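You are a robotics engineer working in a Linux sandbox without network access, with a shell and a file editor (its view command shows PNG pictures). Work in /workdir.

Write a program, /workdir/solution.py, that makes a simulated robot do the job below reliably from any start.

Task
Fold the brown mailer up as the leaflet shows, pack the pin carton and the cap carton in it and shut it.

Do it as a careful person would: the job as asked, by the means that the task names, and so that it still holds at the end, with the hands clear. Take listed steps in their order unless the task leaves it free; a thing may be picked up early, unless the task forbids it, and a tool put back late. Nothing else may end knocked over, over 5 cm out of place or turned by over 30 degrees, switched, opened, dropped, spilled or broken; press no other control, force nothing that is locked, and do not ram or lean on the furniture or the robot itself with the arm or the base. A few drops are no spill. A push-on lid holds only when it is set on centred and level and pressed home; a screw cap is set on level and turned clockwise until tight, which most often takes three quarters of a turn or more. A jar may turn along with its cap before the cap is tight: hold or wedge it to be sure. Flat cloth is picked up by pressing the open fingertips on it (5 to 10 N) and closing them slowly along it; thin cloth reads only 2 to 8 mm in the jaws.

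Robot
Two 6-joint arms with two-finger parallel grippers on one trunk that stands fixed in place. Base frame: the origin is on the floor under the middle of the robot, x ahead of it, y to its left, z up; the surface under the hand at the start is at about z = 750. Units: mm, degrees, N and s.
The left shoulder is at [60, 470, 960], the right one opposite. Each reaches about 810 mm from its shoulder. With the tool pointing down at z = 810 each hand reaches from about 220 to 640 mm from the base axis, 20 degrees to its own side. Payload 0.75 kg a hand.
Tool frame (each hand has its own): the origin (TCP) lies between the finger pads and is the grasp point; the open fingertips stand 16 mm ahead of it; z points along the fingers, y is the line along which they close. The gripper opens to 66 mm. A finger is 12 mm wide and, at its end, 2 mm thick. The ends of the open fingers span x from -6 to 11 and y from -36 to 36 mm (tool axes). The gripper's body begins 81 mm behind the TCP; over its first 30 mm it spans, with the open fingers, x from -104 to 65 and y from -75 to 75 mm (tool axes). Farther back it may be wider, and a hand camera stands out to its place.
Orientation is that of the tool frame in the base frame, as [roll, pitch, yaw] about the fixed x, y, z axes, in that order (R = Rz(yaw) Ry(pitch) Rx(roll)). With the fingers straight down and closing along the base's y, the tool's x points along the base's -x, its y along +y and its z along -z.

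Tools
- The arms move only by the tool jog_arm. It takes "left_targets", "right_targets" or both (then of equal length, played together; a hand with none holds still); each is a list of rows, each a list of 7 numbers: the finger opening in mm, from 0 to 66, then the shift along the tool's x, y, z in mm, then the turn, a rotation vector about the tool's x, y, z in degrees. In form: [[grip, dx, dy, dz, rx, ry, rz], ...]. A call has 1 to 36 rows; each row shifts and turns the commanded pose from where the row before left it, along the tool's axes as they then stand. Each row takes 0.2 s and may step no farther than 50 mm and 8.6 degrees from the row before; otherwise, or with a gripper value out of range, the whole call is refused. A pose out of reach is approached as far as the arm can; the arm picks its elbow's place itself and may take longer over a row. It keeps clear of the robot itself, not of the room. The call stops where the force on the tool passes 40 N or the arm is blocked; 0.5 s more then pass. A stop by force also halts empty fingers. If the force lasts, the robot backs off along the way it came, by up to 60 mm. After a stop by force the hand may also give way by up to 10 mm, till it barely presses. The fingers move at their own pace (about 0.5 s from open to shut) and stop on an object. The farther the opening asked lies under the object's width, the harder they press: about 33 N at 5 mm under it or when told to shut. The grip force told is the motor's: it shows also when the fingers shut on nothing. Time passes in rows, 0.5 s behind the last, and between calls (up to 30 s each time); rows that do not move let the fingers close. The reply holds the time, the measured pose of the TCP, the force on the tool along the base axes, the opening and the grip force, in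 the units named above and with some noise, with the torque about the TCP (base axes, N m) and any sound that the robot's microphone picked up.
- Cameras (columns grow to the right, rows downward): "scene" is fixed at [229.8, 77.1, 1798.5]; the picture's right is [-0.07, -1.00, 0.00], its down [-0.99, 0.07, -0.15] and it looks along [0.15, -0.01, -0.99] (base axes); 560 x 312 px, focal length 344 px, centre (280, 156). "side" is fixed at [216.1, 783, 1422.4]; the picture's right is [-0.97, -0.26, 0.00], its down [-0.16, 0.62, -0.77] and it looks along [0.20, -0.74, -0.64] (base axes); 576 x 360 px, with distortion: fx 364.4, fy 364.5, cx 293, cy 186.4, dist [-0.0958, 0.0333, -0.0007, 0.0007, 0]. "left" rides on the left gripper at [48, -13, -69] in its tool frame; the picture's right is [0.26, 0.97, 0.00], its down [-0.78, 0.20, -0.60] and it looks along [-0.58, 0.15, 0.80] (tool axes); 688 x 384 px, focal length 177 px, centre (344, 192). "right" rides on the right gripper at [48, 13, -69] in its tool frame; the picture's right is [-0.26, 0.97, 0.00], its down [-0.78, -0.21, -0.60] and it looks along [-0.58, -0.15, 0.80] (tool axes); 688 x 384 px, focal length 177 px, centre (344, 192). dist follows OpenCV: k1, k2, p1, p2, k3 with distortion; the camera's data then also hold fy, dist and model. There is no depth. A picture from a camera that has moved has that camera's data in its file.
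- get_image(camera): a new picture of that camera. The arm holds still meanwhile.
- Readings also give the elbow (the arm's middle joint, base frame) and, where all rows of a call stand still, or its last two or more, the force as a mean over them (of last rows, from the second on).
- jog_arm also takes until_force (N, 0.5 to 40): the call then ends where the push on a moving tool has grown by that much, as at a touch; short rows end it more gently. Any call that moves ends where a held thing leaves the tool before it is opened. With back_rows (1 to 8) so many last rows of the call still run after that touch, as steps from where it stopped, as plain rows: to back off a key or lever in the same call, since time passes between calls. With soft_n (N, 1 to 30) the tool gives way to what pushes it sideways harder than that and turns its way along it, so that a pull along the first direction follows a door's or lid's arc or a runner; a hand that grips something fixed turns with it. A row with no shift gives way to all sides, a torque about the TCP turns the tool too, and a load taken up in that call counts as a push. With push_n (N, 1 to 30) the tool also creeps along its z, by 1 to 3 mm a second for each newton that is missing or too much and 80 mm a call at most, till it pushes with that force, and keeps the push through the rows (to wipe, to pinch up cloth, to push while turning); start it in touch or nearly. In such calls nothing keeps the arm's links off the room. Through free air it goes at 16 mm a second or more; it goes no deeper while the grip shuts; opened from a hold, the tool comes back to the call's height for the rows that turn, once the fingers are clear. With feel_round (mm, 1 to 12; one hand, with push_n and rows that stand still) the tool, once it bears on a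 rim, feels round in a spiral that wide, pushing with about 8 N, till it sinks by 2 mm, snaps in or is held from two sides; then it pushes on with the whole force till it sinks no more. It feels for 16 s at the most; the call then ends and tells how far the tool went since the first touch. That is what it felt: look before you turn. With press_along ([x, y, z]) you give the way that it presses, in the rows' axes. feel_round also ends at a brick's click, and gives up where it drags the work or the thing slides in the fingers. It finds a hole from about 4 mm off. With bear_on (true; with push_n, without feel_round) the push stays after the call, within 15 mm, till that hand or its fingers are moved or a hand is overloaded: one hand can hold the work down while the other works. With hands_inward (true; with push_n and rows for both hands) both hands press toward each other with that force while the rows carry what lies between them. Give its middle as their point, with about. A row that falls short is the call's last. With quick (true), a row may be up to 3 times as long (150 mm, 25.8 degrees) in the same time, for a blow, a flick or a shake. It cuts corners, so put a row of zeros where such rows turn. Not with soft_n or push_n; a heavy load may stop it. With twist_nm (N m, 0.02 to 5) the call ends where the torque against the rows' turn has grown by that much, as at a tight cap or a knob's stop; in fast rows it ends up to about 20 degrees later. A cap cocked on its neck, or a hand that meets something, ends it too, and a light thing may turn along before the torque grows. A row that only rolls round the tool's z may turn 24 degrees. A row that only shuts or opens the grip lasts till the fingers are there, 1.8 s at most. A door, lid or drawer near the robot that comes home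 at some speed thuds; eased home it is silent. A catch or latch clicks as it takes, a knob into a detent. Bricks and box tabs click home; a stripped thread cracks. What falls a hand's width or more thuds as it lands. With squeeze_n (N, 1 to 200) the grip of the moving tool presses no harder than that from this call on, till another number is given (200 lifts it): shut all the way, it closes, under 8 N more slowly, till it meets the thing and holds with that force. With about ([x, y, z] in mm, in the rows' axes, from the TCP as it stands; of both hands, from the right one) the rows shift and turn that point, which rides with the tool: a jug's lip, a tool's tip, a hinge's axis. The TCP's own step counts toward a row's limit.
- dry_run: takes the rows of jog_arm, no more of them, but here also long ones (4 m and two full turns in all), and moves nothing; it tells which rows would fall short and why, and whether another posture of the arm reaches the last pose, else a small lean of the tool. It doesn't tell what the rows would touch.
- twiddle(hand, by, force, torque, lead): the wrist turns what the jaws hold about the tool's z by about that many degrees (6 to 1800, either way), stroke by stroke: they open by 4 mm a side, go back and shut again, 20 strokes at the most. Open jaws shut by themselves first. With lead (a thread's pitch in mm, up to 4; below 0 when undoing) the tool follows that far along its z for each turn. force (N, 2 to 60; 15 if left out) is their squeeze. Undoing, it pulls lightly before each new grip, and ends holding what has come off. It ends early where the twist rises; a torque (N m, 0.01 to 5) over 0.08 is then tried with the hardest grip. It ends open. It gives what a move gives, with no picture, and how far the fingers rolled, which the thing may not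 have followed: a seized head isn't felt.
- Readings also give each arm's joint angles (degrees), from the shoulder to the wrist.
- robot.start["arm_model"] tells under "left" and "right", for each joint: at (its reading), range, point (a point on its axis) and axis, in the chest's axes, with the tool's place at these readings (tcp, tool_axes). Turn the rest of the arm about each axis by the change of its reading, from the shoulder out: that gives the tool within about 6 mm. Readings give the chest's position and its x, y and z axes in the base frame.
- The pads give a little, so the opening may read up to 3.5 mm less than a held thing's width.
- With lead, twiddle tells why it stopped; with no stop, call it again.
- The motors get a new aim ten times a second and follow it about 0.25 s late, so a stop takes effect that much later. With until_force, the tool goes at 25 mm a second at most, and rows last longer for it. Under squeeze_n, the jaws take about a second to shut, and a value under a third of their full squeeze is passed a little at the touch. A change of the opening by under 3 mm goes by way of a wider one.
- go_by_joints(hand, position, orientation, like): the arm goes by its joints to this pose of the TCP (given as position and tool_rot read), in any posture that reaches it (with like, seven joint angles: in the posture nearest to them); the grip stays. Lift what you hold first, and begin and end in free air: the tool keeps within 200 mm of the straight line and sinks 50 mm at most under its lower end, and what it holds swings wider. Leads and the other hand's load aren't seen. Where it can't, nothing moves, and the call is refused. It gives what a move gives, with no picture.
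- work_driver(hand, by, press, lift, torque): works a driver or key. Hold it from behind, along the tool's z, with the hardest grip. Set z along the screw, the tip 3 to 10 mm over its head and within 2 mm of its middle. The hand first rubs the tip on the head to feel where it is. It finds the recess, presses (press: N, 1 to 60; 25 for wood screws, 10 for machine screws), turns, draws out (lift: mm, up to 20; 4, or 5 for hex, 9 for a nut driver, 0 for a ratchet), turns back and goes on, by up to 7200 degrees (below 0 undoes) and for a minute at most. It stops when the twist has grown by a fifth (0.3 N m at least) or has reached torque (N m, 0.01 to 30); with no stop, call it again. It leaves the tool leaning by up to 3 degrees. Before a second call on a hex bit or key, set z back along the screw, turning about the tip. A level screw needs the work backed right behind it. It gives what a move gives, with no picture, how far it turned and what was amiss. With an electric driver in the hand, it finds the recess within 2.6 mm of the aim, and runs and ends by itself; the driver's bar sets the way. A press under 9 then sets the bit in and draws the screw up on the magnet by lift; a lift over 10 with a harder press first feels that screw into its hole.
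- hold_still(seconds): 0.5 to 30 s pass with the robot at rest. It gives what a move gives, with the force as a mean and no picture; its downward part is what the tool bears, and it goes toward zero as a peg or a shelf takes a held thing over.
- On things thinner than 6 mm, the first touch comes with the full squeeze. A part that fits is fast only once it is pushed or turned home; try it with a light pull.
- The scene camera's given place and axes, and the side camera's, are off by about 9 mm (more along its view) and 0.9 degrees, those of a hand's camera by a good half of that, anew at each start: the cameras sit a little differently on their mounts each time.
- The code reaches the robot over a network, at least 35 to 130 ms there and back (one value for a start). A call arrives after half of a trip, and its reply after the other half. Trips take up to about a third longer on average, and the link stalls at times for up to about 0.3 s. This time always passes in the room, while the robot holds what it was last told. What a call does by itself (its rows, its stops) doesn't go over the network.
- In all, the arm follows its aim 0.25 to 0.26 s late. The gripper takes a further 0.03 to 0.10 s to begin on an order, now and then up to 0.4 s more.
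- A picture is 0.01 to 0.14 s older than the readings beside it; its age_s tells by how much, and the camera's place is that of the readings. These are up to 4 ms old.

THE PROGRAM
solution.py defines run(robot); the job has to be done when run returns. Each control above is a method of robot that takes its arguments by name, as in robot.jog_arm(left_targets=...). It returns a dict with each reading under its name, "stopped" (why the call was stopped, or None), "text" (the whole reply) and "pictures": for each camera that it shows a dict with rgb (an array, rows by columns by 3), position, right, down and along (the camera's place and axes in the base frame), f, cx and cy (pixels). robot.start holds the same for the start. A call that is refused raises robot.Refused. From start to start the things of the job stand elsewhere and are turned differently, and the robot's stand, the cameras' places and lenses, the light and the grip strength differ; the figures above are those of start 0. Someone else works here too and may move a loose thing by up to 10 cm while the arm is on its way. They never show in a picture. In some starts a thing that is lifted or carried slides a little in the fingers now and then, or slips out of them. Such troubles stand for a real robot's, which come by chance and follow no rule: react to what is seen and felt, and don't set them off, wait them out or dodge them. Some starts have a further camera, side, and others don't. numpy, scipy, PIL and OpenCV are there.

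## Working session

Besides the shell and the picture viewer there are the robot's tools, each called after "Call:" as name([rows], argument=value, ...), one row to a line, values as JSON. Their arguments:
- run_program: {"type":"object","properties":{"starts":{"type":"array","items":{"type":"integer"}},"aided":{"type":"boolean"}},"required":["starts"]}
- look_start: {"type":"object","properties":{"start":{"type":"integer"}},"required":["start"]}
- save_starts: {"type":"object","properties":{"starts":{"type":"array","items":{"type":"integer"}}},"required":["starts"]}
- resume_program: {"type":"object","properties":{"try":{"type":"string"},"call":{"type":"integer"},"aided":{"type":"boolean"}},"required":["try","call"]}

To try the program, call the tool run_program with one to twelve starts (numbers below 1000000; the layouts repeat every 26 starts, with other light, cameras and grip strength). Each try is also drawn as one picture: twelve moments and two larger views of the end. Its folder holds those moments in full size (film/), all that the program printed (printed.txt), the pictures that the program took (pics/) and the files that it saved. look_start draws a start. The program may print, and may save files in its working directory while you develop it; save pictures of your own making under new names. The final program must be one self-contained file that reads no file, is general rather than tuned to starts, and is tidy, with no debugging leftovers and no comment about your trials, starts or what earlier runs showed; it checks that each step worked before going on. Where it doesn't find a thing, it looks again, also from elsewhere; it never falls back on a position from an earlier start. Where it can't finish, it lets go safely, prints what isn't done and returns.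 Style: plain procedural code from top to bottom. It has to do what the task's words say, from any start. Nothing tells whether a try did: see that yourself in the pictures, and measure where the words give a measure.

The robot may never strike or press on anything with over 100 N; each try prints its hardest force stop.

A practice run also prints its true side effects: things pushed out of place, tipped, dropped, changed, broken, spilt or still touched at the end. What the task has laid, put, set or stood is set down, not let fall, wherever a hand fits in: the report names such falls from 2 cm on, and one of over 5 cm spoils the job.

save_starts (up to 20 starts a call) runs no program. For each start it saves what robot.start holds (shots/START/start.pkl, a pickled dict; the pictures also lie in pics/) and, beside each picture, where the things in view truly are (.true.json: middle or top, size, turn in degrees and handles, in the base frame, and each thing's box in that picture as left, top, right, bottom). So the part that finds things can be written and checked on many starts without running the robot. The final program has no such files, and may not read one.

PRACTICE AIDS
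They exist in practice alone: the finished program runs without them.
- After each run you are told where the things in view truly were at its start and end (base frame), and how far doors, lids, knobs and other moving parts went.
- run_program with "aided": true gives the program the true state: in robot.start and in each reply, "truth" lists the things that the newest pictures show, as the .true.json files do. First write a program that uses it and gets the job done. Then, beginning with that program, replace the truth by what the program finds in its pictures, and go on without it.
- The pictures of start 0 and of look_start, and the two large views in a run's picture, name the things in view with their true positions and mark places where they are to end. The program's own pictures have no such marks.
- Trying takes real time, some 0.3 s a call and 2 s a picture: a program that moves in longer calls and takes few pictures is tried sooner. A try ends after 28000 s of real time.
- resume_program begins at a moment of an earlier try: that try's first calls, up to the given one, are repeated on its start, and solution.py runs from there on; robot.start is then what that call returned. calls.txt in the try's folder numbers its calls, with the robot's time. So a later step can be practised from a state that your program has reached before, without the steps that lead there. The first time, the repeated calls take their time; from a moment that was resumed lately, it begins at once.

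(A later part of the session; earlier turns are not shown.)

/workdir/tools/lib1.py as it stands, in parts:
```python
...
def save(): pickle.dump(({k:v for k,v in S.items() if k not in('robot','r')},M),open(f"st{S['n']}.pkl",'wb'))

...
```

```bash
cd /workdir; cat src/e_shut.py; cat tools/ed.py; ls tools; cat lg; sed -n 1,5p runs/081_start519/calls.txt | cut -c1-200; ls runs/081_start519/pics | grep png | tr '\n' ' '
```

```text
# ---------------------------------------------------------------- the lid

TUCKED = 114                                                # the tuck flap's angle at which it just clears the front wall


def clamp_side_wall(hand):
    """Pinch a finished side wall from the front and press it down."""
    side = SIDE[hand]
    rotation = turn([side * 3, 0, 0]) @ tilted(180, 40)
    point = np.array([-4, side * 85, 41])
    free_hand(OTHER[hand])
    locate()
    jump(hand, point - 120 * rotation[:, 2] + [0, side * 70, 0], rotation, grip=34)
    check_place()
    move(hand, [way(point - 100 * rotation[:, 2], rotation), way(point)], pace=18)
    move(hand, [way(grip=16), way(grip=0), way(), way()], pace=10)
    require(5 < opening(hand) < 15, 'the side wall is not in the fingers')
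    STATE[hand]['holds'] = 'side wall'
    press_down(hand, 15, HOME + (16, 0, 0))


def fold_tuck(hand):
    """Pinch the tuck flap's end from the side and roll the wrist."""
    side, start = SIDE[hand], int(angle('tuck flap'))

    def at(degrees, grip, out=0):
        point, rotation = handle('tuck flap', (243, 55 * side), -108 * side, {**STATE['angles'], 'tuck flap': degrees}, side)
        return way(point - out * rotation[:, 2] + 2 * UP, rotation, grip)

    jump(hand, *at(start, 56, 130)[:2], grip=56)
    move(hand, [at(start, 56 if start < 30 else 36)], pace=20)
    pinch(hand, 'tuck flap')
    move(hand, [at(each, 0) for each in np.linspace(start, 125, 25)], pace=9); tell('125', hand)
    pause(6)
    move(hand, [at(each, 0) for each in range(120, 74, -5)] + [at(75, 24), way(), at(75, 24, 40), at(75, 24, 130)], pace=14); tell('tuck', hand)
    STATE['angles']['tuck flap'] = 72


def fold_wing(hand):
    """The front finger of the open hand sweeps the wing round; then the hand closes over wing and lid, like a peg."""
    side = SIDE[hand]
    rotation = own(hand, 90, 72, 90)
    front = 1 if rotation[0, 1] < 0 else -1

    def at(a, b, grip=66):
        return way((a, side * b, 112), rotation, grip)

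    jump(hand, (86, 215 * side, 130), rotation, front, 66)
    move(hand, [at(86, 110)], front, pace=20)
    move(hand, [at(40, 108), at(10, 102)], front, pace=6); tell('forward', hand, front)
    move(hand, [at(5, 90), at(8, 75), at(18, 58, 60), at(28, 47, 45)], front, pace=5); tell('round', hand, front)
    move(hand, [at(38, 47, 16), way()], front, pace=4); tell('peg', hand, front)
    pause(8)
    move(hand, [at(24, 52, 50), at(16, 75, 60), at(16, 100, 60), at(16, 200, 60)], front, pace=10); tell('wing', hand, front)
    STATE['angles'].update({hand + ' wing': 88, 'back wall': 88, 'lid': 0})


def fold_flaps(hand):
    """Fold the wing on this hand's side, and the tuck flap if it still stands up."""
    flaps = [one_of('tuck flap', 0, 25, 50, 72), one_of(hand + ' wing', 0, 15, 40, 65, 88)]
    clamp_side_wall(OTHER[hand])
    locate(hand, flaps)
    if angle('tuck flap') < 55:
        fold_tuck(hand)
    fold_wing(hand)
    locate(hand, flaps)
    require(angle('tuck flap') > 55 and angle(hand + ' wing') > 75, 'they spring back too far')


def pin_front_wall(hand):
    """Press the shut fingers across the front wall's top edge, clear of the wings' way."""
    rotation = own(hand, 145, 48, 235)
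    spot = np.array([-42, 20 * SIDE[hand], 58])
    jump(hand, (-55, 70 * SIDE[hand], 115), rotation, grip=0)
    check_place()
    move(hand, [way(spot + 16 * UP, rotation)], pace=15)
    move(hand, [way(spot), way(push=-14 * UP)], pace=3); tell('pinned', hand)
    require(lag(hand)[2] > -5, 'the finger missed the front wall')


def lid_slope():
    """How far the lid has come down: 0 is upright, 90 is shut."""
    return angle('back wall') + angle('lid') - 90


def straddle(slope, tuck, spare=0, out=0):
    """The waypoint at which one of the right hand's fingertips lies on the lid and the other on the tuck flap."""
    angles = {**STATE['angles'], 'lid': slope + 90 - angle('back wall'), 'tuck flap': tuck}
    rear, front = (on_panel(panel, (a, -25), angles) for panel, a in (('lid', 178), ('tuck flap', 242)))
    lean = np.degrees(np.arctan2(rear[2] - front[2], rear[0] - front[0]))
    rotation = turn([0, -lean, 0]) @ own('right', 90, np.interp(slope, [5, 47, 72], [55, 28, 8]), 90)
    return way((rear + front) / 2 - out * rotation[:, 2], rotation, min(66, np.linalg.norm(rear - front) + spare))


def steer_lid(slopes):
    """Lead the pinched corner of lid and tuck flap along its arc, making up for how far the hand trails."""
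    lead = np.zeros(3)
    for slope in slopes:
        if slope > lid_slope() - 4:
            point, rotation = straddle(slope, TUCKED)[:2]
            move('right', [way(point + lead, rotation)], pace=5); tell('%d %s w%.1f' % (slope, f0(where('right') - point), opening('right')), 'right')
            require(where('right')[2] - point[2] < 14, 'the lid caught on the box')
            lead = np.clip(lead + 0.8 * (point - where('right')), -10, 10)
            STATE['angles'].update({'back wall': 91, 'lid': slope - 1, 'tuck flap': TUCKED})


def lower_lid():
    """Bring the lid down with the tuck flap bent under it, so that flap and wings go inside."""
    held = lid_slope() < 36
    if held:
        pin_front_wall('left')
        locate('right', here=True)
    point, rotation, grip, _ = straddle(lid_slope(), angle('tuck flap'), 20, 110)
    jump('right', point, rotation, grip=grip)
    move('right', [straddle(lid_slope(), angle('tuck flap'), 20)], pace=15); tell('round', 'right')
    start = max(6, lid_slope())
    move('right', [straddle(start, angle('tuck flap') + 8), straddle(start, TUCKED)], pace=9); tell('pinched w%.1f' % opening('right'), 'right')
    steer_lid([8, 18, 28, 38, 47])
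    if held:
        tell('holder', 'left')
        move('left', [way(push=np.zeros(3)), way(where('left') + (-6, 6, 8)), way((-52, 50, 95)), way((-55, 150, 145))], pace=12)
    steer_lid([55, 63, 70])
    rest('left')


def press_lid():
    """Press the lid home with the rear finger of the open hand."""
    rotation = own('right', 90, 0, 90)
    rear = 1 if rotation[0, 1] > 0 else -1

    def at(slope, lean, grip, rise=0, push=None):
        angles = {**STATE['angles'], 'lid': slope + 90 - angle('back wall')}
        return way(on_panel('lid', (178, -14), angles) + rise * UP, turn([0, -lean, 0]) @ rotation, grip, push)

    if where('right')[2] > 130:
        jump('right', *at(lid_slope(), 0, 66, 70)[:2], rear, 66)
    move('right', [at(max(77, lid_slope()), 12, 54), at(84, 0, 66)], rear, pace=4); tell('82', 'right', rear)
    move('right', [at(90, -5, 66, 0, -7 * UP)], rear, pace=3); tell('90', 'right', rear)
    pause(8)
    move('right', [way(push=np.zeros(3)), way(where('right', rear) + 20 * UP)], rear, pace=3)
    move('right', [way(where('right', rear) + 120 * UP)], rear); tell('end')


def shut_lid():
    stands = [[{'lid': lid, 'tuck flap': tuck} for lid in (0, 15, 30, 42, 52) for tuck in (60, 73)]
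              + [{'lid': lid, 'tuck flap': tuck} for lid, tuck in ((66, 102), (78, 97), (90, 90))]]
    for hand in SIDE:
        free_hand(hand)
    locate('right', stands)
    if lid_slope() < 61:
        lower_lid()
    if lid_slope() < 85:
        press_lid()
        locate('right', stands)
    require(lid_slope() > 81, 'it does not stay shut')
def ed(f,*pairs):
    p='/workdir/src/'+f+'.py'; s=open(p).read()
    for a,b in zip(pairs[::2],pairs[1::2]):
        assert s.count(a)==1,(s.count(a),a); s=s.replace(a,b)
    open(p,'w').write(s)
def fn(f,name,text):
    import re
    p='/workdir/src/'+f+'.py'; s=open(p).read()
    m=re.search(r'^def %s\(.*?(?=^\S|\Z)'%name,s.replace('\n\n\n#','\n\n\n#'),re.S|re.M) if False else None
    i=s.index('\ndef %s('%name)+1; m=re.search(r'\n\n\n(?=\S)',s[i:]); j=i+m.start() if m else len(s)
    open(p,'w').write(s[:i]+text.strip('\n')+(s[j:] if m else '\n'))
cal1.py
cal2.py
cal3.py
cal4.py
clear.py
ed.py
ends.py
final.py
geo.py
lib.py
lib0.py
lib1.py
locks.py
mock.py
mont.py
peels.py
shape.py
t1.py
t2.py
t3.py
t4.py
t5.py
t6.py
t79.py
tops.py
v.py
vis.py
#!/bin/bash
# lg run.start from-mark to-mark [hide-regex]
d=$(ls -d /workdir/runs/$(printf %03d ${1%.*})_start${1#*.})
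awk -v a="== mark s$2 " -v b="== mark s$3 " -v f=$2 'BEGIN{p=(f<0)} index($0,b){p=0} p{print} index($0,a){p=1}' $d/log.txt | sed -E "s/ ?\b(${4:-XXX})=-?[0-9]+//g" | cut -c1-${W:-175}
1 0.8 s go_by_joints
2 1.7 s go_by_joints
3 6.3 s jog_arm
4 8.7 s jog_arm
5 8.8 s get_image
000_left.png 000_right.png 000_scene.png 000_side.png 006_scene.png 008_left.png 011_left.png 014_left.png 017_left.png 019_left.png 023_right.png 026_right.png 029_right.png 032_right.png 034_right.png 037_scene.png 038_scene.png 039_scene.png 042_left.png 044_left.png 052_scene.png 053_scene.png 056_left.png 058_left.png 069_scene.png 070_scene.png 071_scene.png 072_scene.png 076_scene.png 092_scene.png 095_scene.png 129_scene.png 130_right.png 140_scene.png 141_right.png 143_scene.png 145_scene.png 150_scene.png 152_scene.png 153_right.png 155_scene.png 177_scene.png 178_right.png 182_scene.png 184_scene.png 192_scene.png 193_right.png 211_scene.png 212_right.png 215_scene.png 217_scene.png 224_scene.png 225_left.png 242_scene.png 243_left.png 246_scene.png 247_left.png 282_scene.png 283_left.png 298_scene.png 299_left.png 306_scene.png 307_left.png 310_scene.png 312_scene.png 319_scene.png 320_right.png 348_scene.png 349_right.png 359_scene.png 360_right.png 367_scene.png 368_right.png 372_scene.png 374_scene.png 375_left.png 377_left.png 379_scene.png 381_left.png 383_left.png 388_scene.png 390_left.png 396_scene.png 397_left.png 399_left.png 401_scene.png 403_scene.png 404_right.png 406_right.png 408_scene.png 410_right.png 412_right.png 417_scene.png 419_right.png 425_scene.png 426_right.png 428_right.png 430_scene.png 432_scene.png 438_scene.png 439_left.png 455_scene.png 456_left.png 459_scene.png 461_scene.png 469_scene.png 471_scene.png 479_scene.png 481_scene.png 489_scene.png 491_scene.png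 499_scene.png 501_scene.png 509_scene.png 511_scene.png 
```

```bash
cd /workdir; cat > tools/m2.py <<'E'
import sys,glob
from PIL import Image, ImageDraw
# m2.py out dir cols scale crop(l,t,r,b or -) names...
out,d,cols,scale,crop=sys.argv[1:6]; cols=int(cols); scale=float(scale)
ims=[]
for n in sys.argv[6:]:
    dd=d
    if ':' in n: dd,n=n.split(':')
    r,s=dd.split('.')
    p=glob.glob('/workdir/runs/%03d_start%s/pics/%03d_*.png'%(int(r),s,int(n)))[0]
    im=Image.open(p).convert('RGB')
    if crop!='-': im=im.crop(tuple(map(int,crop.split(','))))
    im=im.resize((int(im.width*scale),int(im.height*scale)),Image.LANCZOS)
    ImageDraw.Draw(im).text((3,3),dd+' '+p.split('/')[-1],fill=(255,255,0)); ims.append(im)
W=max(i.width for i in ims); H=max(i.height for i in ims)
m=Image.new('RGB',(W*cols,H*((len(ims)+cols-1)//cols)))
for i,im in enumerate(ims): m.paste(im,(W*(i%cols),H*(i//cols)))
m.save('/workdir/view/'+out+'.png')
E
python3 tools/m2.py a 81.519 3 0.75 - 283 299 307 320 349 360 368 375 377; sed -n 280,372p runs/081_start519/calls.txt | awk '{printf "%s:%s%s ", $1,$2,substr($4,1,1)}'; cat tools/locks.py tools/tops.py
```

```text
280:728.9j 281:730.7j 282:734.9j 283:735.0g 284:735.1g 285:740.2j 286:741.9j 287:743.3j 288:744.9j 289:748.3j 290:750.8j 291:755.0j 292:757.6h 293:759.4j 294:760.6j 295:762.0j 296:763.9j 297:767.3j 298:770.1j 299:774.3j 300:776.5j 301:779.1h 302:781.2j 303:783.6j 304:786.2j 305:791.8j 306:794.4h 307:797.5j 308:800.6j 309:808.5j 310:809.4j 311:809.5g 312:809.6g 313:811.5j 314:813.3j 315:815.6j 316:817.7j 317:819.5j 318:821.1j 319:823.5j 320:827.8j 321:835.7j 322:835.8g 323:835.9g 324:839.9j 325:841.7j 326:844.4j 327:847.0h 328:849.8j 329:853.2j 330:853.3g 331:853.4g 332:858.2j 333:861.8j 334:866.1j 335:866.2g 336:870.8j 337:870.9g 338:871.0g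 339:874.3j 340:874.4g 341:878.2j 342:878.3g 343:882.4j 344:882.5g 345:884.3j 346:884.4g 347:886.3j 348:888.1j 349:889.8j 350:896.1j 351:896.2g 352:899.7j 353:899.8g 354:903.6j 355:905.3j 356:907.5j 357:910.5j 358:915.9j 359:916.0g 360:916.2g 361:919.5j 362:919.6g 363:923.5j 364:923.6g 365:928.0j 366:928.1g 367:928.3g 368:932.8j 369:932.9g 370:936.5j 371:936.6g 372:939.1j import sys,glob,re
for run in sys.argv[1:]:
  for d in sorted(glob.glob('/workdir/runs/%03d_start*'%int(run)),key=lambda s:int(s.split('start')[-1])):
    out=[];cur=None
    for l in open(d+'/log.txt'):
        m=re.match(r'(\d+) (over|comb|pinch|out|in|shear\w*|locked|seated) ([lr])\((\S+) (\S+) (\S+)\) e\((\S+) (\S+) (\S+)\)',l)
        if 'click' in l and '#' in l and cur is not None: cur.append('CLICK')
        if not m: continue
        S=m.group(3).upper()
        def a(k):
            x=re.search(' '+S+k+r'=(-?\d+)',l); return x.group(1) if x else '.'
        if m.group(2)=='over': cur=[S]; out.append(cur)
        if cur is None or cur[0]!=S: continue
        g=re.search(r' g(\d+)',l)
        if m.group(2)=='comb' and sum(c.startswith('c') for c in cur)>0: cur.pop() if cur[-1].startswith('c') else 0
        cur.append('%s%s/%s'%(m.group(2)[:2] if m.group(2)!='comb' else 'c',a('top'),a('in'))+('z%+.0f'%float(m.group(9)) if m.group(2) in('over','pinch') or m.group(2).startswith('shear') else '')+('g'+g.group(1) if g and (m.group(2)=='pinch' or m.group(2).startswith('shear')) else ''))
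        if m.group(2)=='locked': cur=None
    for c in out[:4]: print(d.split('start')[-1],*c)
import sys,glob,pickle,re
for run in sys.argv[1:]:
  for d in sorted(glob.glob('/workdir/runs/%03d_*'%int(run)),key=lambda s:int(s.split('start')[1])):
    marks={int(m.group(1)):int(m.group(2)) for m in re.finditer(r'== mark s(\d+) call (\d+)',open(d+'/log.txt').read())}
    L=pickle.load(open(d+'/log.pkl','rb')); last={}; o={k:[] for k in ('left wall top','right wall top','front wall')}; todo=[k for k in sorted(marks) if k>=7]
    for n,k,st,r in L:
        while todo and n>marks[todo[0]]:
            todo.pop(0)
            for a in o: o[a].append('%3d'%last.get(a,-1))
        last.update({t['name'][13:]:round(t['now']) for t in r.get('truth',[]) if 'now' in t})
    print(d.split('start')[1].rjust(3),' | '.join(' '.join(v) for v in o.values()))
```

View /workdir/view/a.png

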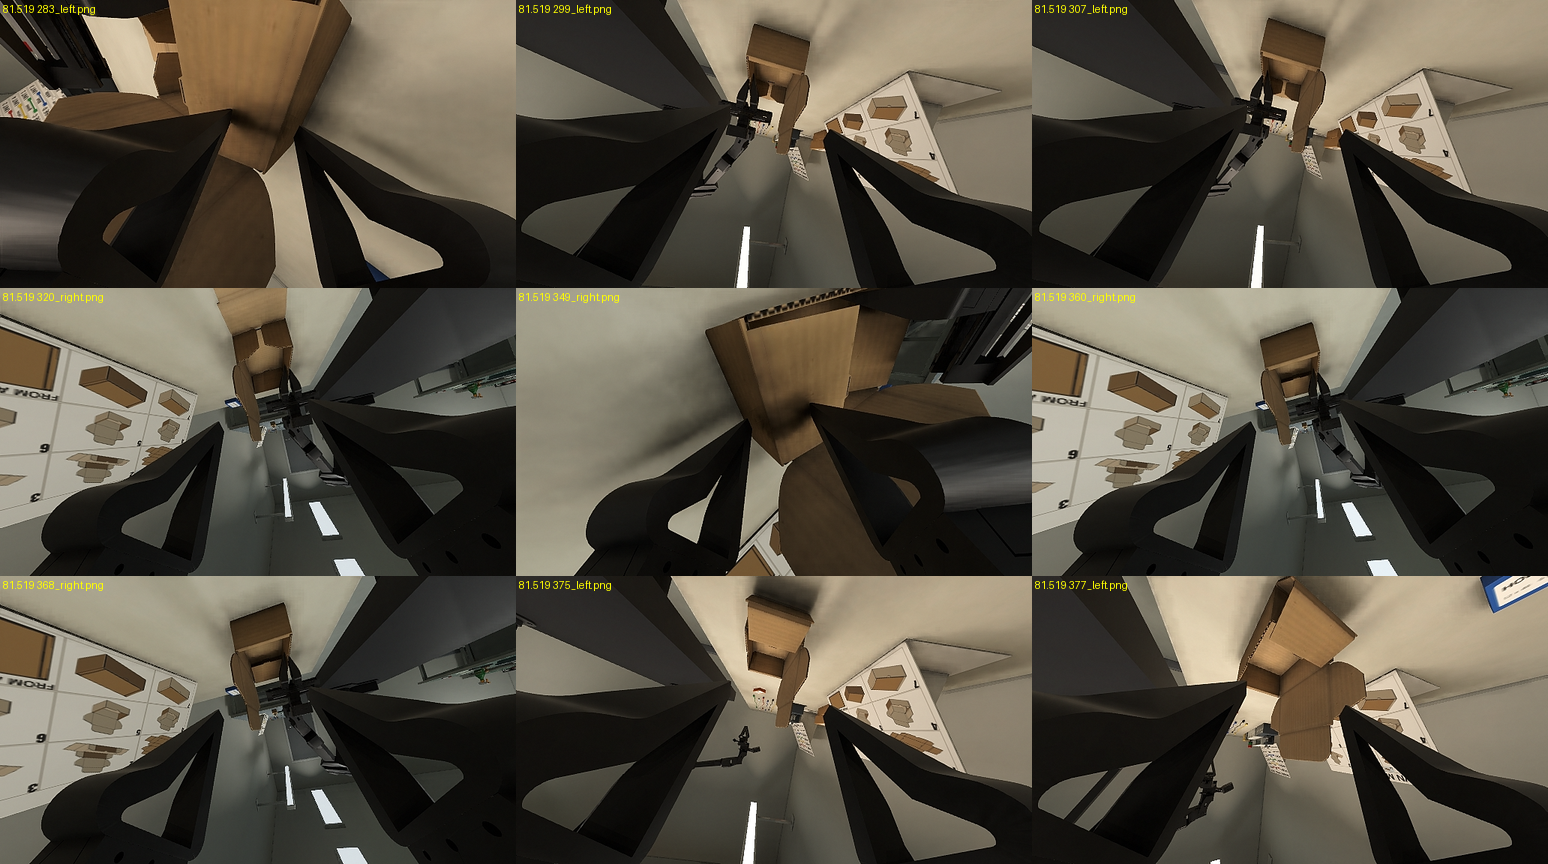

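```bash
cd /workdir; python3 tools/m2.py a 81.519 4 2.6 140,100,290,220 298 306 310 312 319 348 359 372; python3 tools/m2.py b 81.519 3 3 270,0,440,190 320 360 368; python3 - <<'E'
from PIL import Image
a=Image.open('/workdir/view/a.png');b=Image.open('/workdir/view/b.png')
m=Image.new('RGB',(max(a.width,b.width),a.height+b.height));m.paste(a,(0,0));m.paste(b,(0,a.height));m.save('/workdir/view/a.png')
E
ls runs | grep -v '^08' | tr '\n' ' ' | cut -c1-600; echo; ls runs/079_start3 | head -5; python3 tools/tops.py 79; python3 tools/locks.py 79
```

```text
003_start0 004_start0 005_start0 006_start15 007_start15 008_start15 009_start15 010_start15 011_start15 012_start15 013_start15 014_start15 015_start5 016_start23 016_start5 017_start5 018_start5 019_start5 020_start5 021_start5 022_start5 023_start5 024_start5 025_start5 026_start5 027_start5 028_start5 029_start5 030_start5 031_start5 032_start5 033_start5 034_start5 035_start5 036_start5 037_start5 038_start5 039_start5 040_start5 041_start5 042_start5 043_start5 044_start5 045_start5 046_start5 047_start5 048_start5 049_start5 050_start5 051_start5 052_start5 053_start5 054_start5 055_sta

calls.txt
film
film.png
log.pkl
log.txt
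  3  51  49  52  52  53 |   0  92  92  92  94 |  89  89  89  89  89
 10  95  95  94  94  94  94  92 |   0  95  95  95  94  93  92 |  88  90  90  90  90  90  86
 29  95  94  94  94  94  94  92 |   0  95  95  95  94  93  92 |  88  88  89  89  89  89  84
 36  94  94  94  94  93  94  92 |   0  95  95  95  94  92  92 |  88  88  88  88  88  88  86
 48  95  95  95  95  94  94  93 |   0  95  95  95  94  93  93 |  89  89  89  89  89  89  84
 52  |  | 
 64  94  94  94  94  93  94  92 |   0  94  94  94  94  92  92 |  89  88  89  89  89  89  84
3 L ov77/7z+2 c98/62 pi79/88z+3g17 ou67/113 in77/103 ou60/119 in79/102 ou54/122 in79/102 ou53/122 CLICK in80/101 lo70/108
3 R ov68/9z+6 c98/56 pi87/76z+5g18 ou68/112 CLICK in82/99 lo77/102
10 L ov80/9z+2 c98/60 pi71/102z+3g13 ou68/112 in79/101 ou70/109 CLICK in83/98 lo82/98
10 R ov53/38z+3 c98/60 pi79/88z+4g17 ou70/110 CLICK in80/100 lo79/100
29 L ov74/8z+3 c98/58 pi86/79z+3g18 ou67/113 CLICK in80/100 lo76/103
29 R ov74/9z+3 c98/57 pi82/83z+4g18 ou67/113 CLICK in80/101 lo76/103
36 L ov77/9z+2 c98/58 pi88/74z+2g20 ou71/110 CLICK in81/100 lo80/99
36 R ov48/37z+5 c98/60 pi85/80z+2g19 ou71/110 CLICK in81/100 lo80/99
48 L ov72/8z+2 c98/58 pi90/72z+3g19 ou70/110 CLICK in83/98 lo78/101
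48 R ov68/9z+6 c98/57 pi90/73z+5g18 ou70/110 CLICK in83/97 lo80/99
52 L ov8/1z-0
52 L ov16/1z+3
52 L ov14/1z+3
64 L ov74/8z+3 c98/59 pi91/71z+4g19 ou71/109 CLICK in81/99 lo79/100
64 R ov83/9z+1 c98/61 pi68/112z+4g8 ou66/114 in75/105 ou66/113 CLICK in81/99 lo80/99
```

View /workdir/view/a.png

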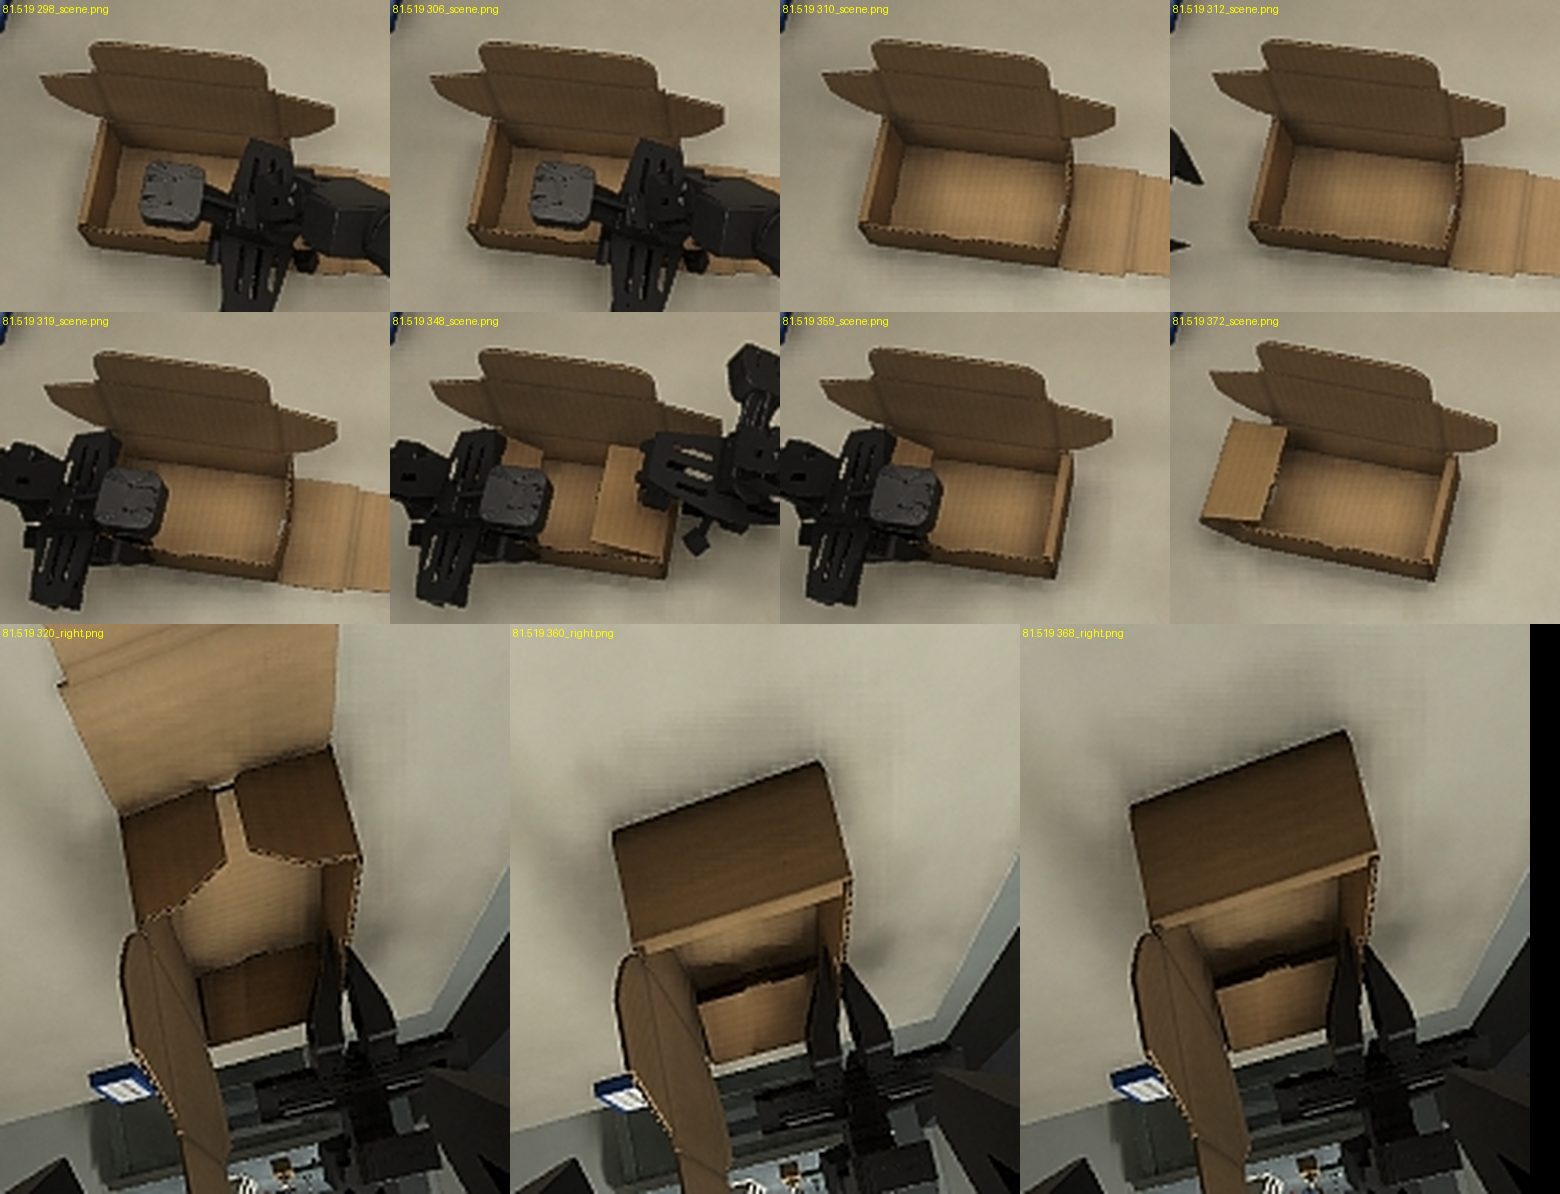

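```bash
cd /workdir; W=150 ./lg 79.3 6 7 'Rbe|Rfe|Rw|lid|Lw' | tail -28; W=150 ./lg 79.29 6 7 'Rbe|Rfe|Rw|lid|Lw' | tail -14; python3 tools/locks.py 71 72 77 | cut -c1-140 | awk 'NF>9 || !/CLICK/'; python3 tools/locks.py 71 72 77 | grep -o 'CLICK in[0-9]*' | sort | uniq -c;  python3 tools/locks.py 71 72 77 | grep -o ' lo[0-9]*' | sort | uniq -c | tr '\n' ' '
```

```text
234 edge l(-33 203 2) e(-7.1 -8.1 -0.1) F(-0 3 -1) [1 -6 2 y0] Lbe=84 Lfe=84 Lout=4 b=90 f=90
236 peel l(-32 187 36) e(-6.4 -8.6 -0.8) F(-0 1 -1) [1 -6 2 y0] Lbe=84 Lfe=84 Lin=6 Lout=17 Ltop=7 b=90 f=90
237 high l(-32 182 43) e(-6.1 -5.4 -3.4) F(-0 1 0) [1 -6 1 y0] Lbe=84 Lfe=84 Lin=9 Lout=19 Ltop=9 b=90 f=90
239 set l(-24 214 45) e(1.9 0.4 -1.1) F(1 -1 -1) [1 -6 2 y0] Lbe=84 Lfe=84 Lout=5 b=90 f=90
241 low l(-10 201 3) e(-1.8 1.8 0.0) F(-2 0 1) [1 -6 2 y0] Lbe=84 Lfe=84 Lout=5 b=90 f=90
242 curl l(-4 137 88) e(2.5 2.2 -1.3) F(2 0 -1) [1 -6 2 y0] Lbe=86 Lfe=86 Lin=6 Lout=54 Ltop=7 b=88 f=90
244 set l(-9 235 85) e(1.4 0.4 -0.2) F(0 1 -0) [1 -6 2 y0] Lbe=85 Lfe=84 b=88 f=90
246 up l(1 119 65) e(1.1 5.1 -3.6) F(-2 2 -1) [1 -6 2 y0] Lbe=86 Lfe=87 Lin=2 Lout=62 Ltop=3 b=88 f=90
247 bend l(7 83 67) e(6.9 10.7 -2.0) F(-2 9 4) [3 -8 1 y-1] Lbe=92 Lfe=90 Lin=1 Lout=90 Ltop=9 b=87 f=89
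248 bend l(4 81 70) e(4.0 8.9 -3.4) F(-2 6 0) [4 -9 2 y-1] Lbe=92 Lfe=90 Lin=2 Lout=90 Ltop=12 b=87 f=89
249 over l(7 55 67) e(5.7 2.9 2.1) F(-1 1 2) [6 -11 2 y-3] Lbe=90 Lfe=90 Lin=7 Lout=90 Ltop=77 b=87 f=89
252 comb l(7 52 58) e(3.7 -2.0 4.3) F(1 -1 1) [6 -11 1 y-3] Lbe=89 Lfe=89 Lin=8 Lout=89 Ltop=97 b=87 f=89
253 comb l(7 56 48) e(1.6 -4.4 5.6) F(0 -2 2) [5 -10 1 y-2] Lbe=89 Lfe=89 Lin=35 Lout=88 Ltop=98 b=87 f=89
254 comb l(7 63 37) e(-0.9 -4.4 3.0) F(-1 -1 1) [5 -10 1 y-2] Lbe=89 Lfe=89 Lin=62 Lout=89 Ltop=98 b=87 f=89
256 pinch l(9 73 27) e(-1.5 -4.2 2.6) F(-5 4 3) g17.4 [5 -10 1 y-2] Lbe=90 Lfe=90 Lin=88 Lout=90 Ltop=79 b=87 f=89
257 out l(10 77 27) e(-0.8 -5.9 3.4) F(1 -2 3) g9.0 [6 -10 2 y-2] Lbe=90 Lfe=90 Lin=113 Lout=90 Ltop=67 b=87 f=89
258 in l(9 78 27) e(-1.7 -6.3 3.2) F(-1 1 1) g8.9 [5 -10 2 y-2] Lbe=90 Lfe=90 Lin=103 Lout=90 Ltop=77 b=87 f=89
259 out l(9 77 28) e(-1.7 -6.1 3.9) F(-2 -3 6) g10.7 [5 -9 2 y-1] Lbe=90 Lfe=90 Lin=119 Lout=90 Ltop=60 b=87 f=89
260 in l(10 78 28) e(-0.9 -6.3 3.7) F(-1 2 3) g9.6 [6 -10 3 y-2] Lbe=90 Lfe=90 Lin=102 Lout=90 Ltop=79 b=87 f=89
261 out l(10 77 29) e(-1.1 -6.5 5.0) F(-1 -4 3) g12.3 [6 -9 3 y-2] Lbe=90 Lfe=90 Lin=122 Lout=90 Ltop=54 b=87 f=89
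262 in l(11 78 30) e(-0.1 -6.1 5.6) F(-3 5 2) g10.1 [7 -10 4 y-2 t2] Lbe=90 Lfe=90 Lin=102 Lout=90 Ltop=79 Rout=2 b=87 f=89
263 out l(10 77 29) e(-0.9 -6.1 5.1) F(1 -5 4) g12.4 [6 -9 3 y-1 t2] Lbe=90 Lfe=90 Lin=122 Lout=90 Ltop=53 b=86 f=89
   # 264 heard: click
264 in l(12 78 30) e(1.1 -6.5 5.6) F(-2 2 5) g10.5 [8 -10 4 y-2 t2] Lbe=90 Lfe=90 Lin=101 Lout=90 Ltop=80 Rout=2 b=87 f=89
265 locked l(-14 152 127) e(1.1 1.5 -3.0) F(1 0 -1) [6 -9 1 y-1] Lfe=90 Lin=108 Lout=90 Ltop=70 b=87 f=89
268 LOC s+l (379.5 -4.4 -1.2) sh0.78 {b=87 f=89 Lbe=85 Lfe=85 Lin=98 Lout=88 Ltop=82} [1 -5 2 y-1] Lbe=90 Lfe=90 Lin=108 Lout=90 Ltop=70 b=87 f=89
271 seat l(-3 70 62) e(2.3 -0.1 4.8) F(-1 1 19) [1 -5 1 y-1] Lbe=90 Lfe=90 Lin=105 Lout=90 Ltop=71 b=87 f=89
273 seated [1 -5 2 y-1] Lbe=85 Lfe=86 Lin=66 Lout=52 Ltop=51 b=86 f=89
259 bend l(5 83 67) e(4.5 10.7 -1.7) F(-3 9 1) [0 -7 1 y0] Lbe=90 Lfe=90 Lin=1 Lout=90 Ltop=9 b=87 f=89
260 bend l(1 80 69) e(1.5 8.1 -3.9) F(-3 7 2) [1 -8 1 y-1] Lbe=92 Lfe=90 Lin=4 Lout=90 Ltop=16 b=87 f=88
261 over l(4 53 68) e(2.3 0.9 2.7) F(-0 1 1) [2 -9 1 y-1] Lbe=90 Lfe=90 Lin=8 Lout=90 Ltop=74 b=87 f=88
264 comb l(4 52 60) e(0.5 -2.1 5.7) F(1 -1 2) [2 -9 1 y-1] Lbe=89 Lfe=89 Lin=8 Lout=90 Ltop=91 b=87 f=88
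265 comb l(5 55 48) e(-0.5 -5.1 5.5) F(0 -2 1) [2 -9 1 y-1] Lbe=89 Lfe=89 Lin=32 Lout=88 Ltop=98 b=87 f=88
266 comb l(5 62 39) e(-2.4 -5.1 5.3) F(1 -2 2) [2 -8 1 y-1] Lbe=89 Lfe=89 Lin=58 Lout=89 Ltop=98 b=87 f=88
268 pinch l(8 73 27) e(-2.7 -4.2 3.0) F(-4 1 5) g18.9 [2 -8 1 y-1] Lbe=90 Lfe=90 Lin=79 Lout=90 Ltop=86 b=87 f=88
269 out l(8 78 28) e(-2.6 -4.7 4.0) F(-2 -1 2) g9.1 [2 -8 2 y-1] Lbe=90 Lfe=90 Lin=113 Lout=90 Ltop=67 b=87 f=88
   # 270 heard: click
270 in l(8 79 27) e(-3.0 -5.5 3.3) F(0 1 -1) g9.1 [2 -8 1 y-1] Lbe=90 Lfe=90 Lin=100 Lout=90 Ltop=80 b=87 f=88
271 locked l(-15 149 131) e(0.2 -0.6 0.8) F(1 -2 1) [2 -8 2 y-1] Lfe=90 Lin=103 Lout=90 Ltop=76 b=87 f=88
274 LOC s+l (379.6 -2.7 0.4) sh0.80 {b=87 f=89 Lbe=85 Lfe=85 Lin=98 Lout=88 Ltop=82} [-1 -3 2 y0] Lbe=89 Lfe=89 Lin=103 Lout=90 Ltop=76 b=87 f=88
277 seat l(-4 70 58) e(0.5 -0.2 1.0) F(3 -7 11) [-1 -2 1 y0] Lbe=89 Lfe=89 Lin=84 Lout=89 Ltop=95 b=87 f=88
279 seated [-2 -2 2 y0] Lbe=89 Lfe=89 Lin=84 Lout=90 Ltop=95 b=87 f=88
0 L ov72/11z+3 c98/58 pi69/111z+3g8 ou64/116 in78/103 ou58/120 CLICK in82/98 lo75/104
0 R ov50/35z+4 c98/57 pi69/111z+3g8 ou64/115 in78/102 ou61/118 CLICK in83/98 lo76/103
4 L ov69/9z+4 c98/57 pi92/71z+3g20 ou71/104 in79/101 ou66/112 CLICK in85/95 lo84/96
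4 R ov53/32z+2 c99/57 pi94/68z+3g20 ou73/100 in73/107 ou64/114 CLICK in85/95 lo83/96
9 L ov67/12z+4 c98/57 pi90/73z+2g19 ou71/104 in78/102 ou69/109 CLICK in82/98 lo82/97
15 L ov73/13z+2 c98/58 pi69/111z+2g8 ou64/116 in78/102 ou59/119 CLICK in82/98 lo75/104
16 L ov69/9z+4 c98/57 pi70/110z+5g8 ou66/114 in79/102 ou62/116 CLICK in83/98 lo78/101
16 R ov75/10z+1 c98/61 pi69/111z+3g8 ou66/114 in79/101 ou64/114 CLICK in83/98 lo77/102
23 L ov67/9z+3 c98/54 pi76/94z+4g15 ou66/114 in79/102 ou63/115 CLICK in82/99 lo74/105
23 R ov68/10z+2 c98/56 pi70/111z+3g8 ou66/113 in79/101 ou63/115 CLICK in82/99 lo76/103
24 L ov6/6z+3
25 R ov68/11z+5 c98/56 pi82/83z+4g18 ou67/113 in79/101 ou64/114 CLICK in81/99 lo77/102
29 L ov71/11z+2 c99/57 pi76/92z+1g16 ou62/117 in76/104 ou57/120 CLICK in81/99 lo75/104
29 R ov10/78z+5 c15/135 pi53/125z+5g8 ou57/122 in61/118 ou56/122 in63/117 ou52/123 in64/116 lo35/78
29 R ov35/78z-3 c46/113 pi58/122z+1g8 ou58/121 in62/117 ou54/122 in63/117 ou52/124 in64/116 lo36/78
29 R ov36/78z-2 c47/113 pi58/122z+1g7 ou58/121 in62/118 ou54/122 in64/116 ou51/124 in64/116 lo36/78
33 L ov9/6z+1
38 L ov71/13z+3 c98/60 pi84/80z+2g19 ou71/110 in79/101 ou68/110 CLICK in83/97 lo82/97
43 L ov70/14z+2 c98/59 pi90/73z+2g20 ou71/105 in79/101 ou64/114 CLICK in85/96 lo82/98
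49 L ov68/9z+3 c98/59 pi67/113z+2g8 ou64/116 in76/104 ou60/117 CLICK in81/99 lo74/105
52 L ov66/11z+4 c98/58 pi92/71z+3g20 ou71/105 in78/102 ou65/112 CLICK in88/93 lo85/94
52 R ov8/100z-1 c13/140 pi36/130z+3g15 ou48/126 in60/120 ou55/122 in62/118 ou52/123 in62/118 ou53/123 in62/118 lo35/80
52 R ov35/80z-4 c44/116 pi58/121z+1g8 ou59/121 in61/118 ou55/122 in62/118 ou52/123 in62/118 ou52/123 in63/117 lo35/80
52 R ov35/80z-2 c46/114 pi58/121z+0g8 ou59/121 in62/118 ou56/121 in62/118 ou52/123 in62/117 ou52/123 in63/117 lo36/80
55 L ov69/9z+2 c98/57 pi80/86z+3g17 ou65/115 in78/102 ou59/118 CLICK in81/99 lo74/105
55 R ov49/29z+5 c98/58 pi67/113z+3g8 ou61/118 in75/106 ou56/121 CLICK in80/100 lo74/105
62 L ov71/11z+4 c99/57 pi93/69z+2g21 ou71/104 in79/102 ou75/104 CLICK in82/98 lo82/97
62 R ov60/21z+4 c98/55 pi87/77z+2g19 ou68/112 in79/102 ou70/109 CLICK in82/99 lo81/98
69 R ov74/9z+2 c98/58 pi70/110z+3g8 ou67/113 in79/101 ou64/115 CLICK in83/97 lo80/99
     28 CLICK in80
     12 CLICK in81
     11 CLICK in82
     11 CLICK in83
      3 CLICK in84
      4 CLICK in85
      1 CLICK in88
      3  lo35       3  lo36       4  lo74       3  lo75       6  lo76       9  lo77       8  lo78       8  lo79      12  lo80      10  lo81       6  lo82       1  lo83       2  lo84       1  lo85 
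```

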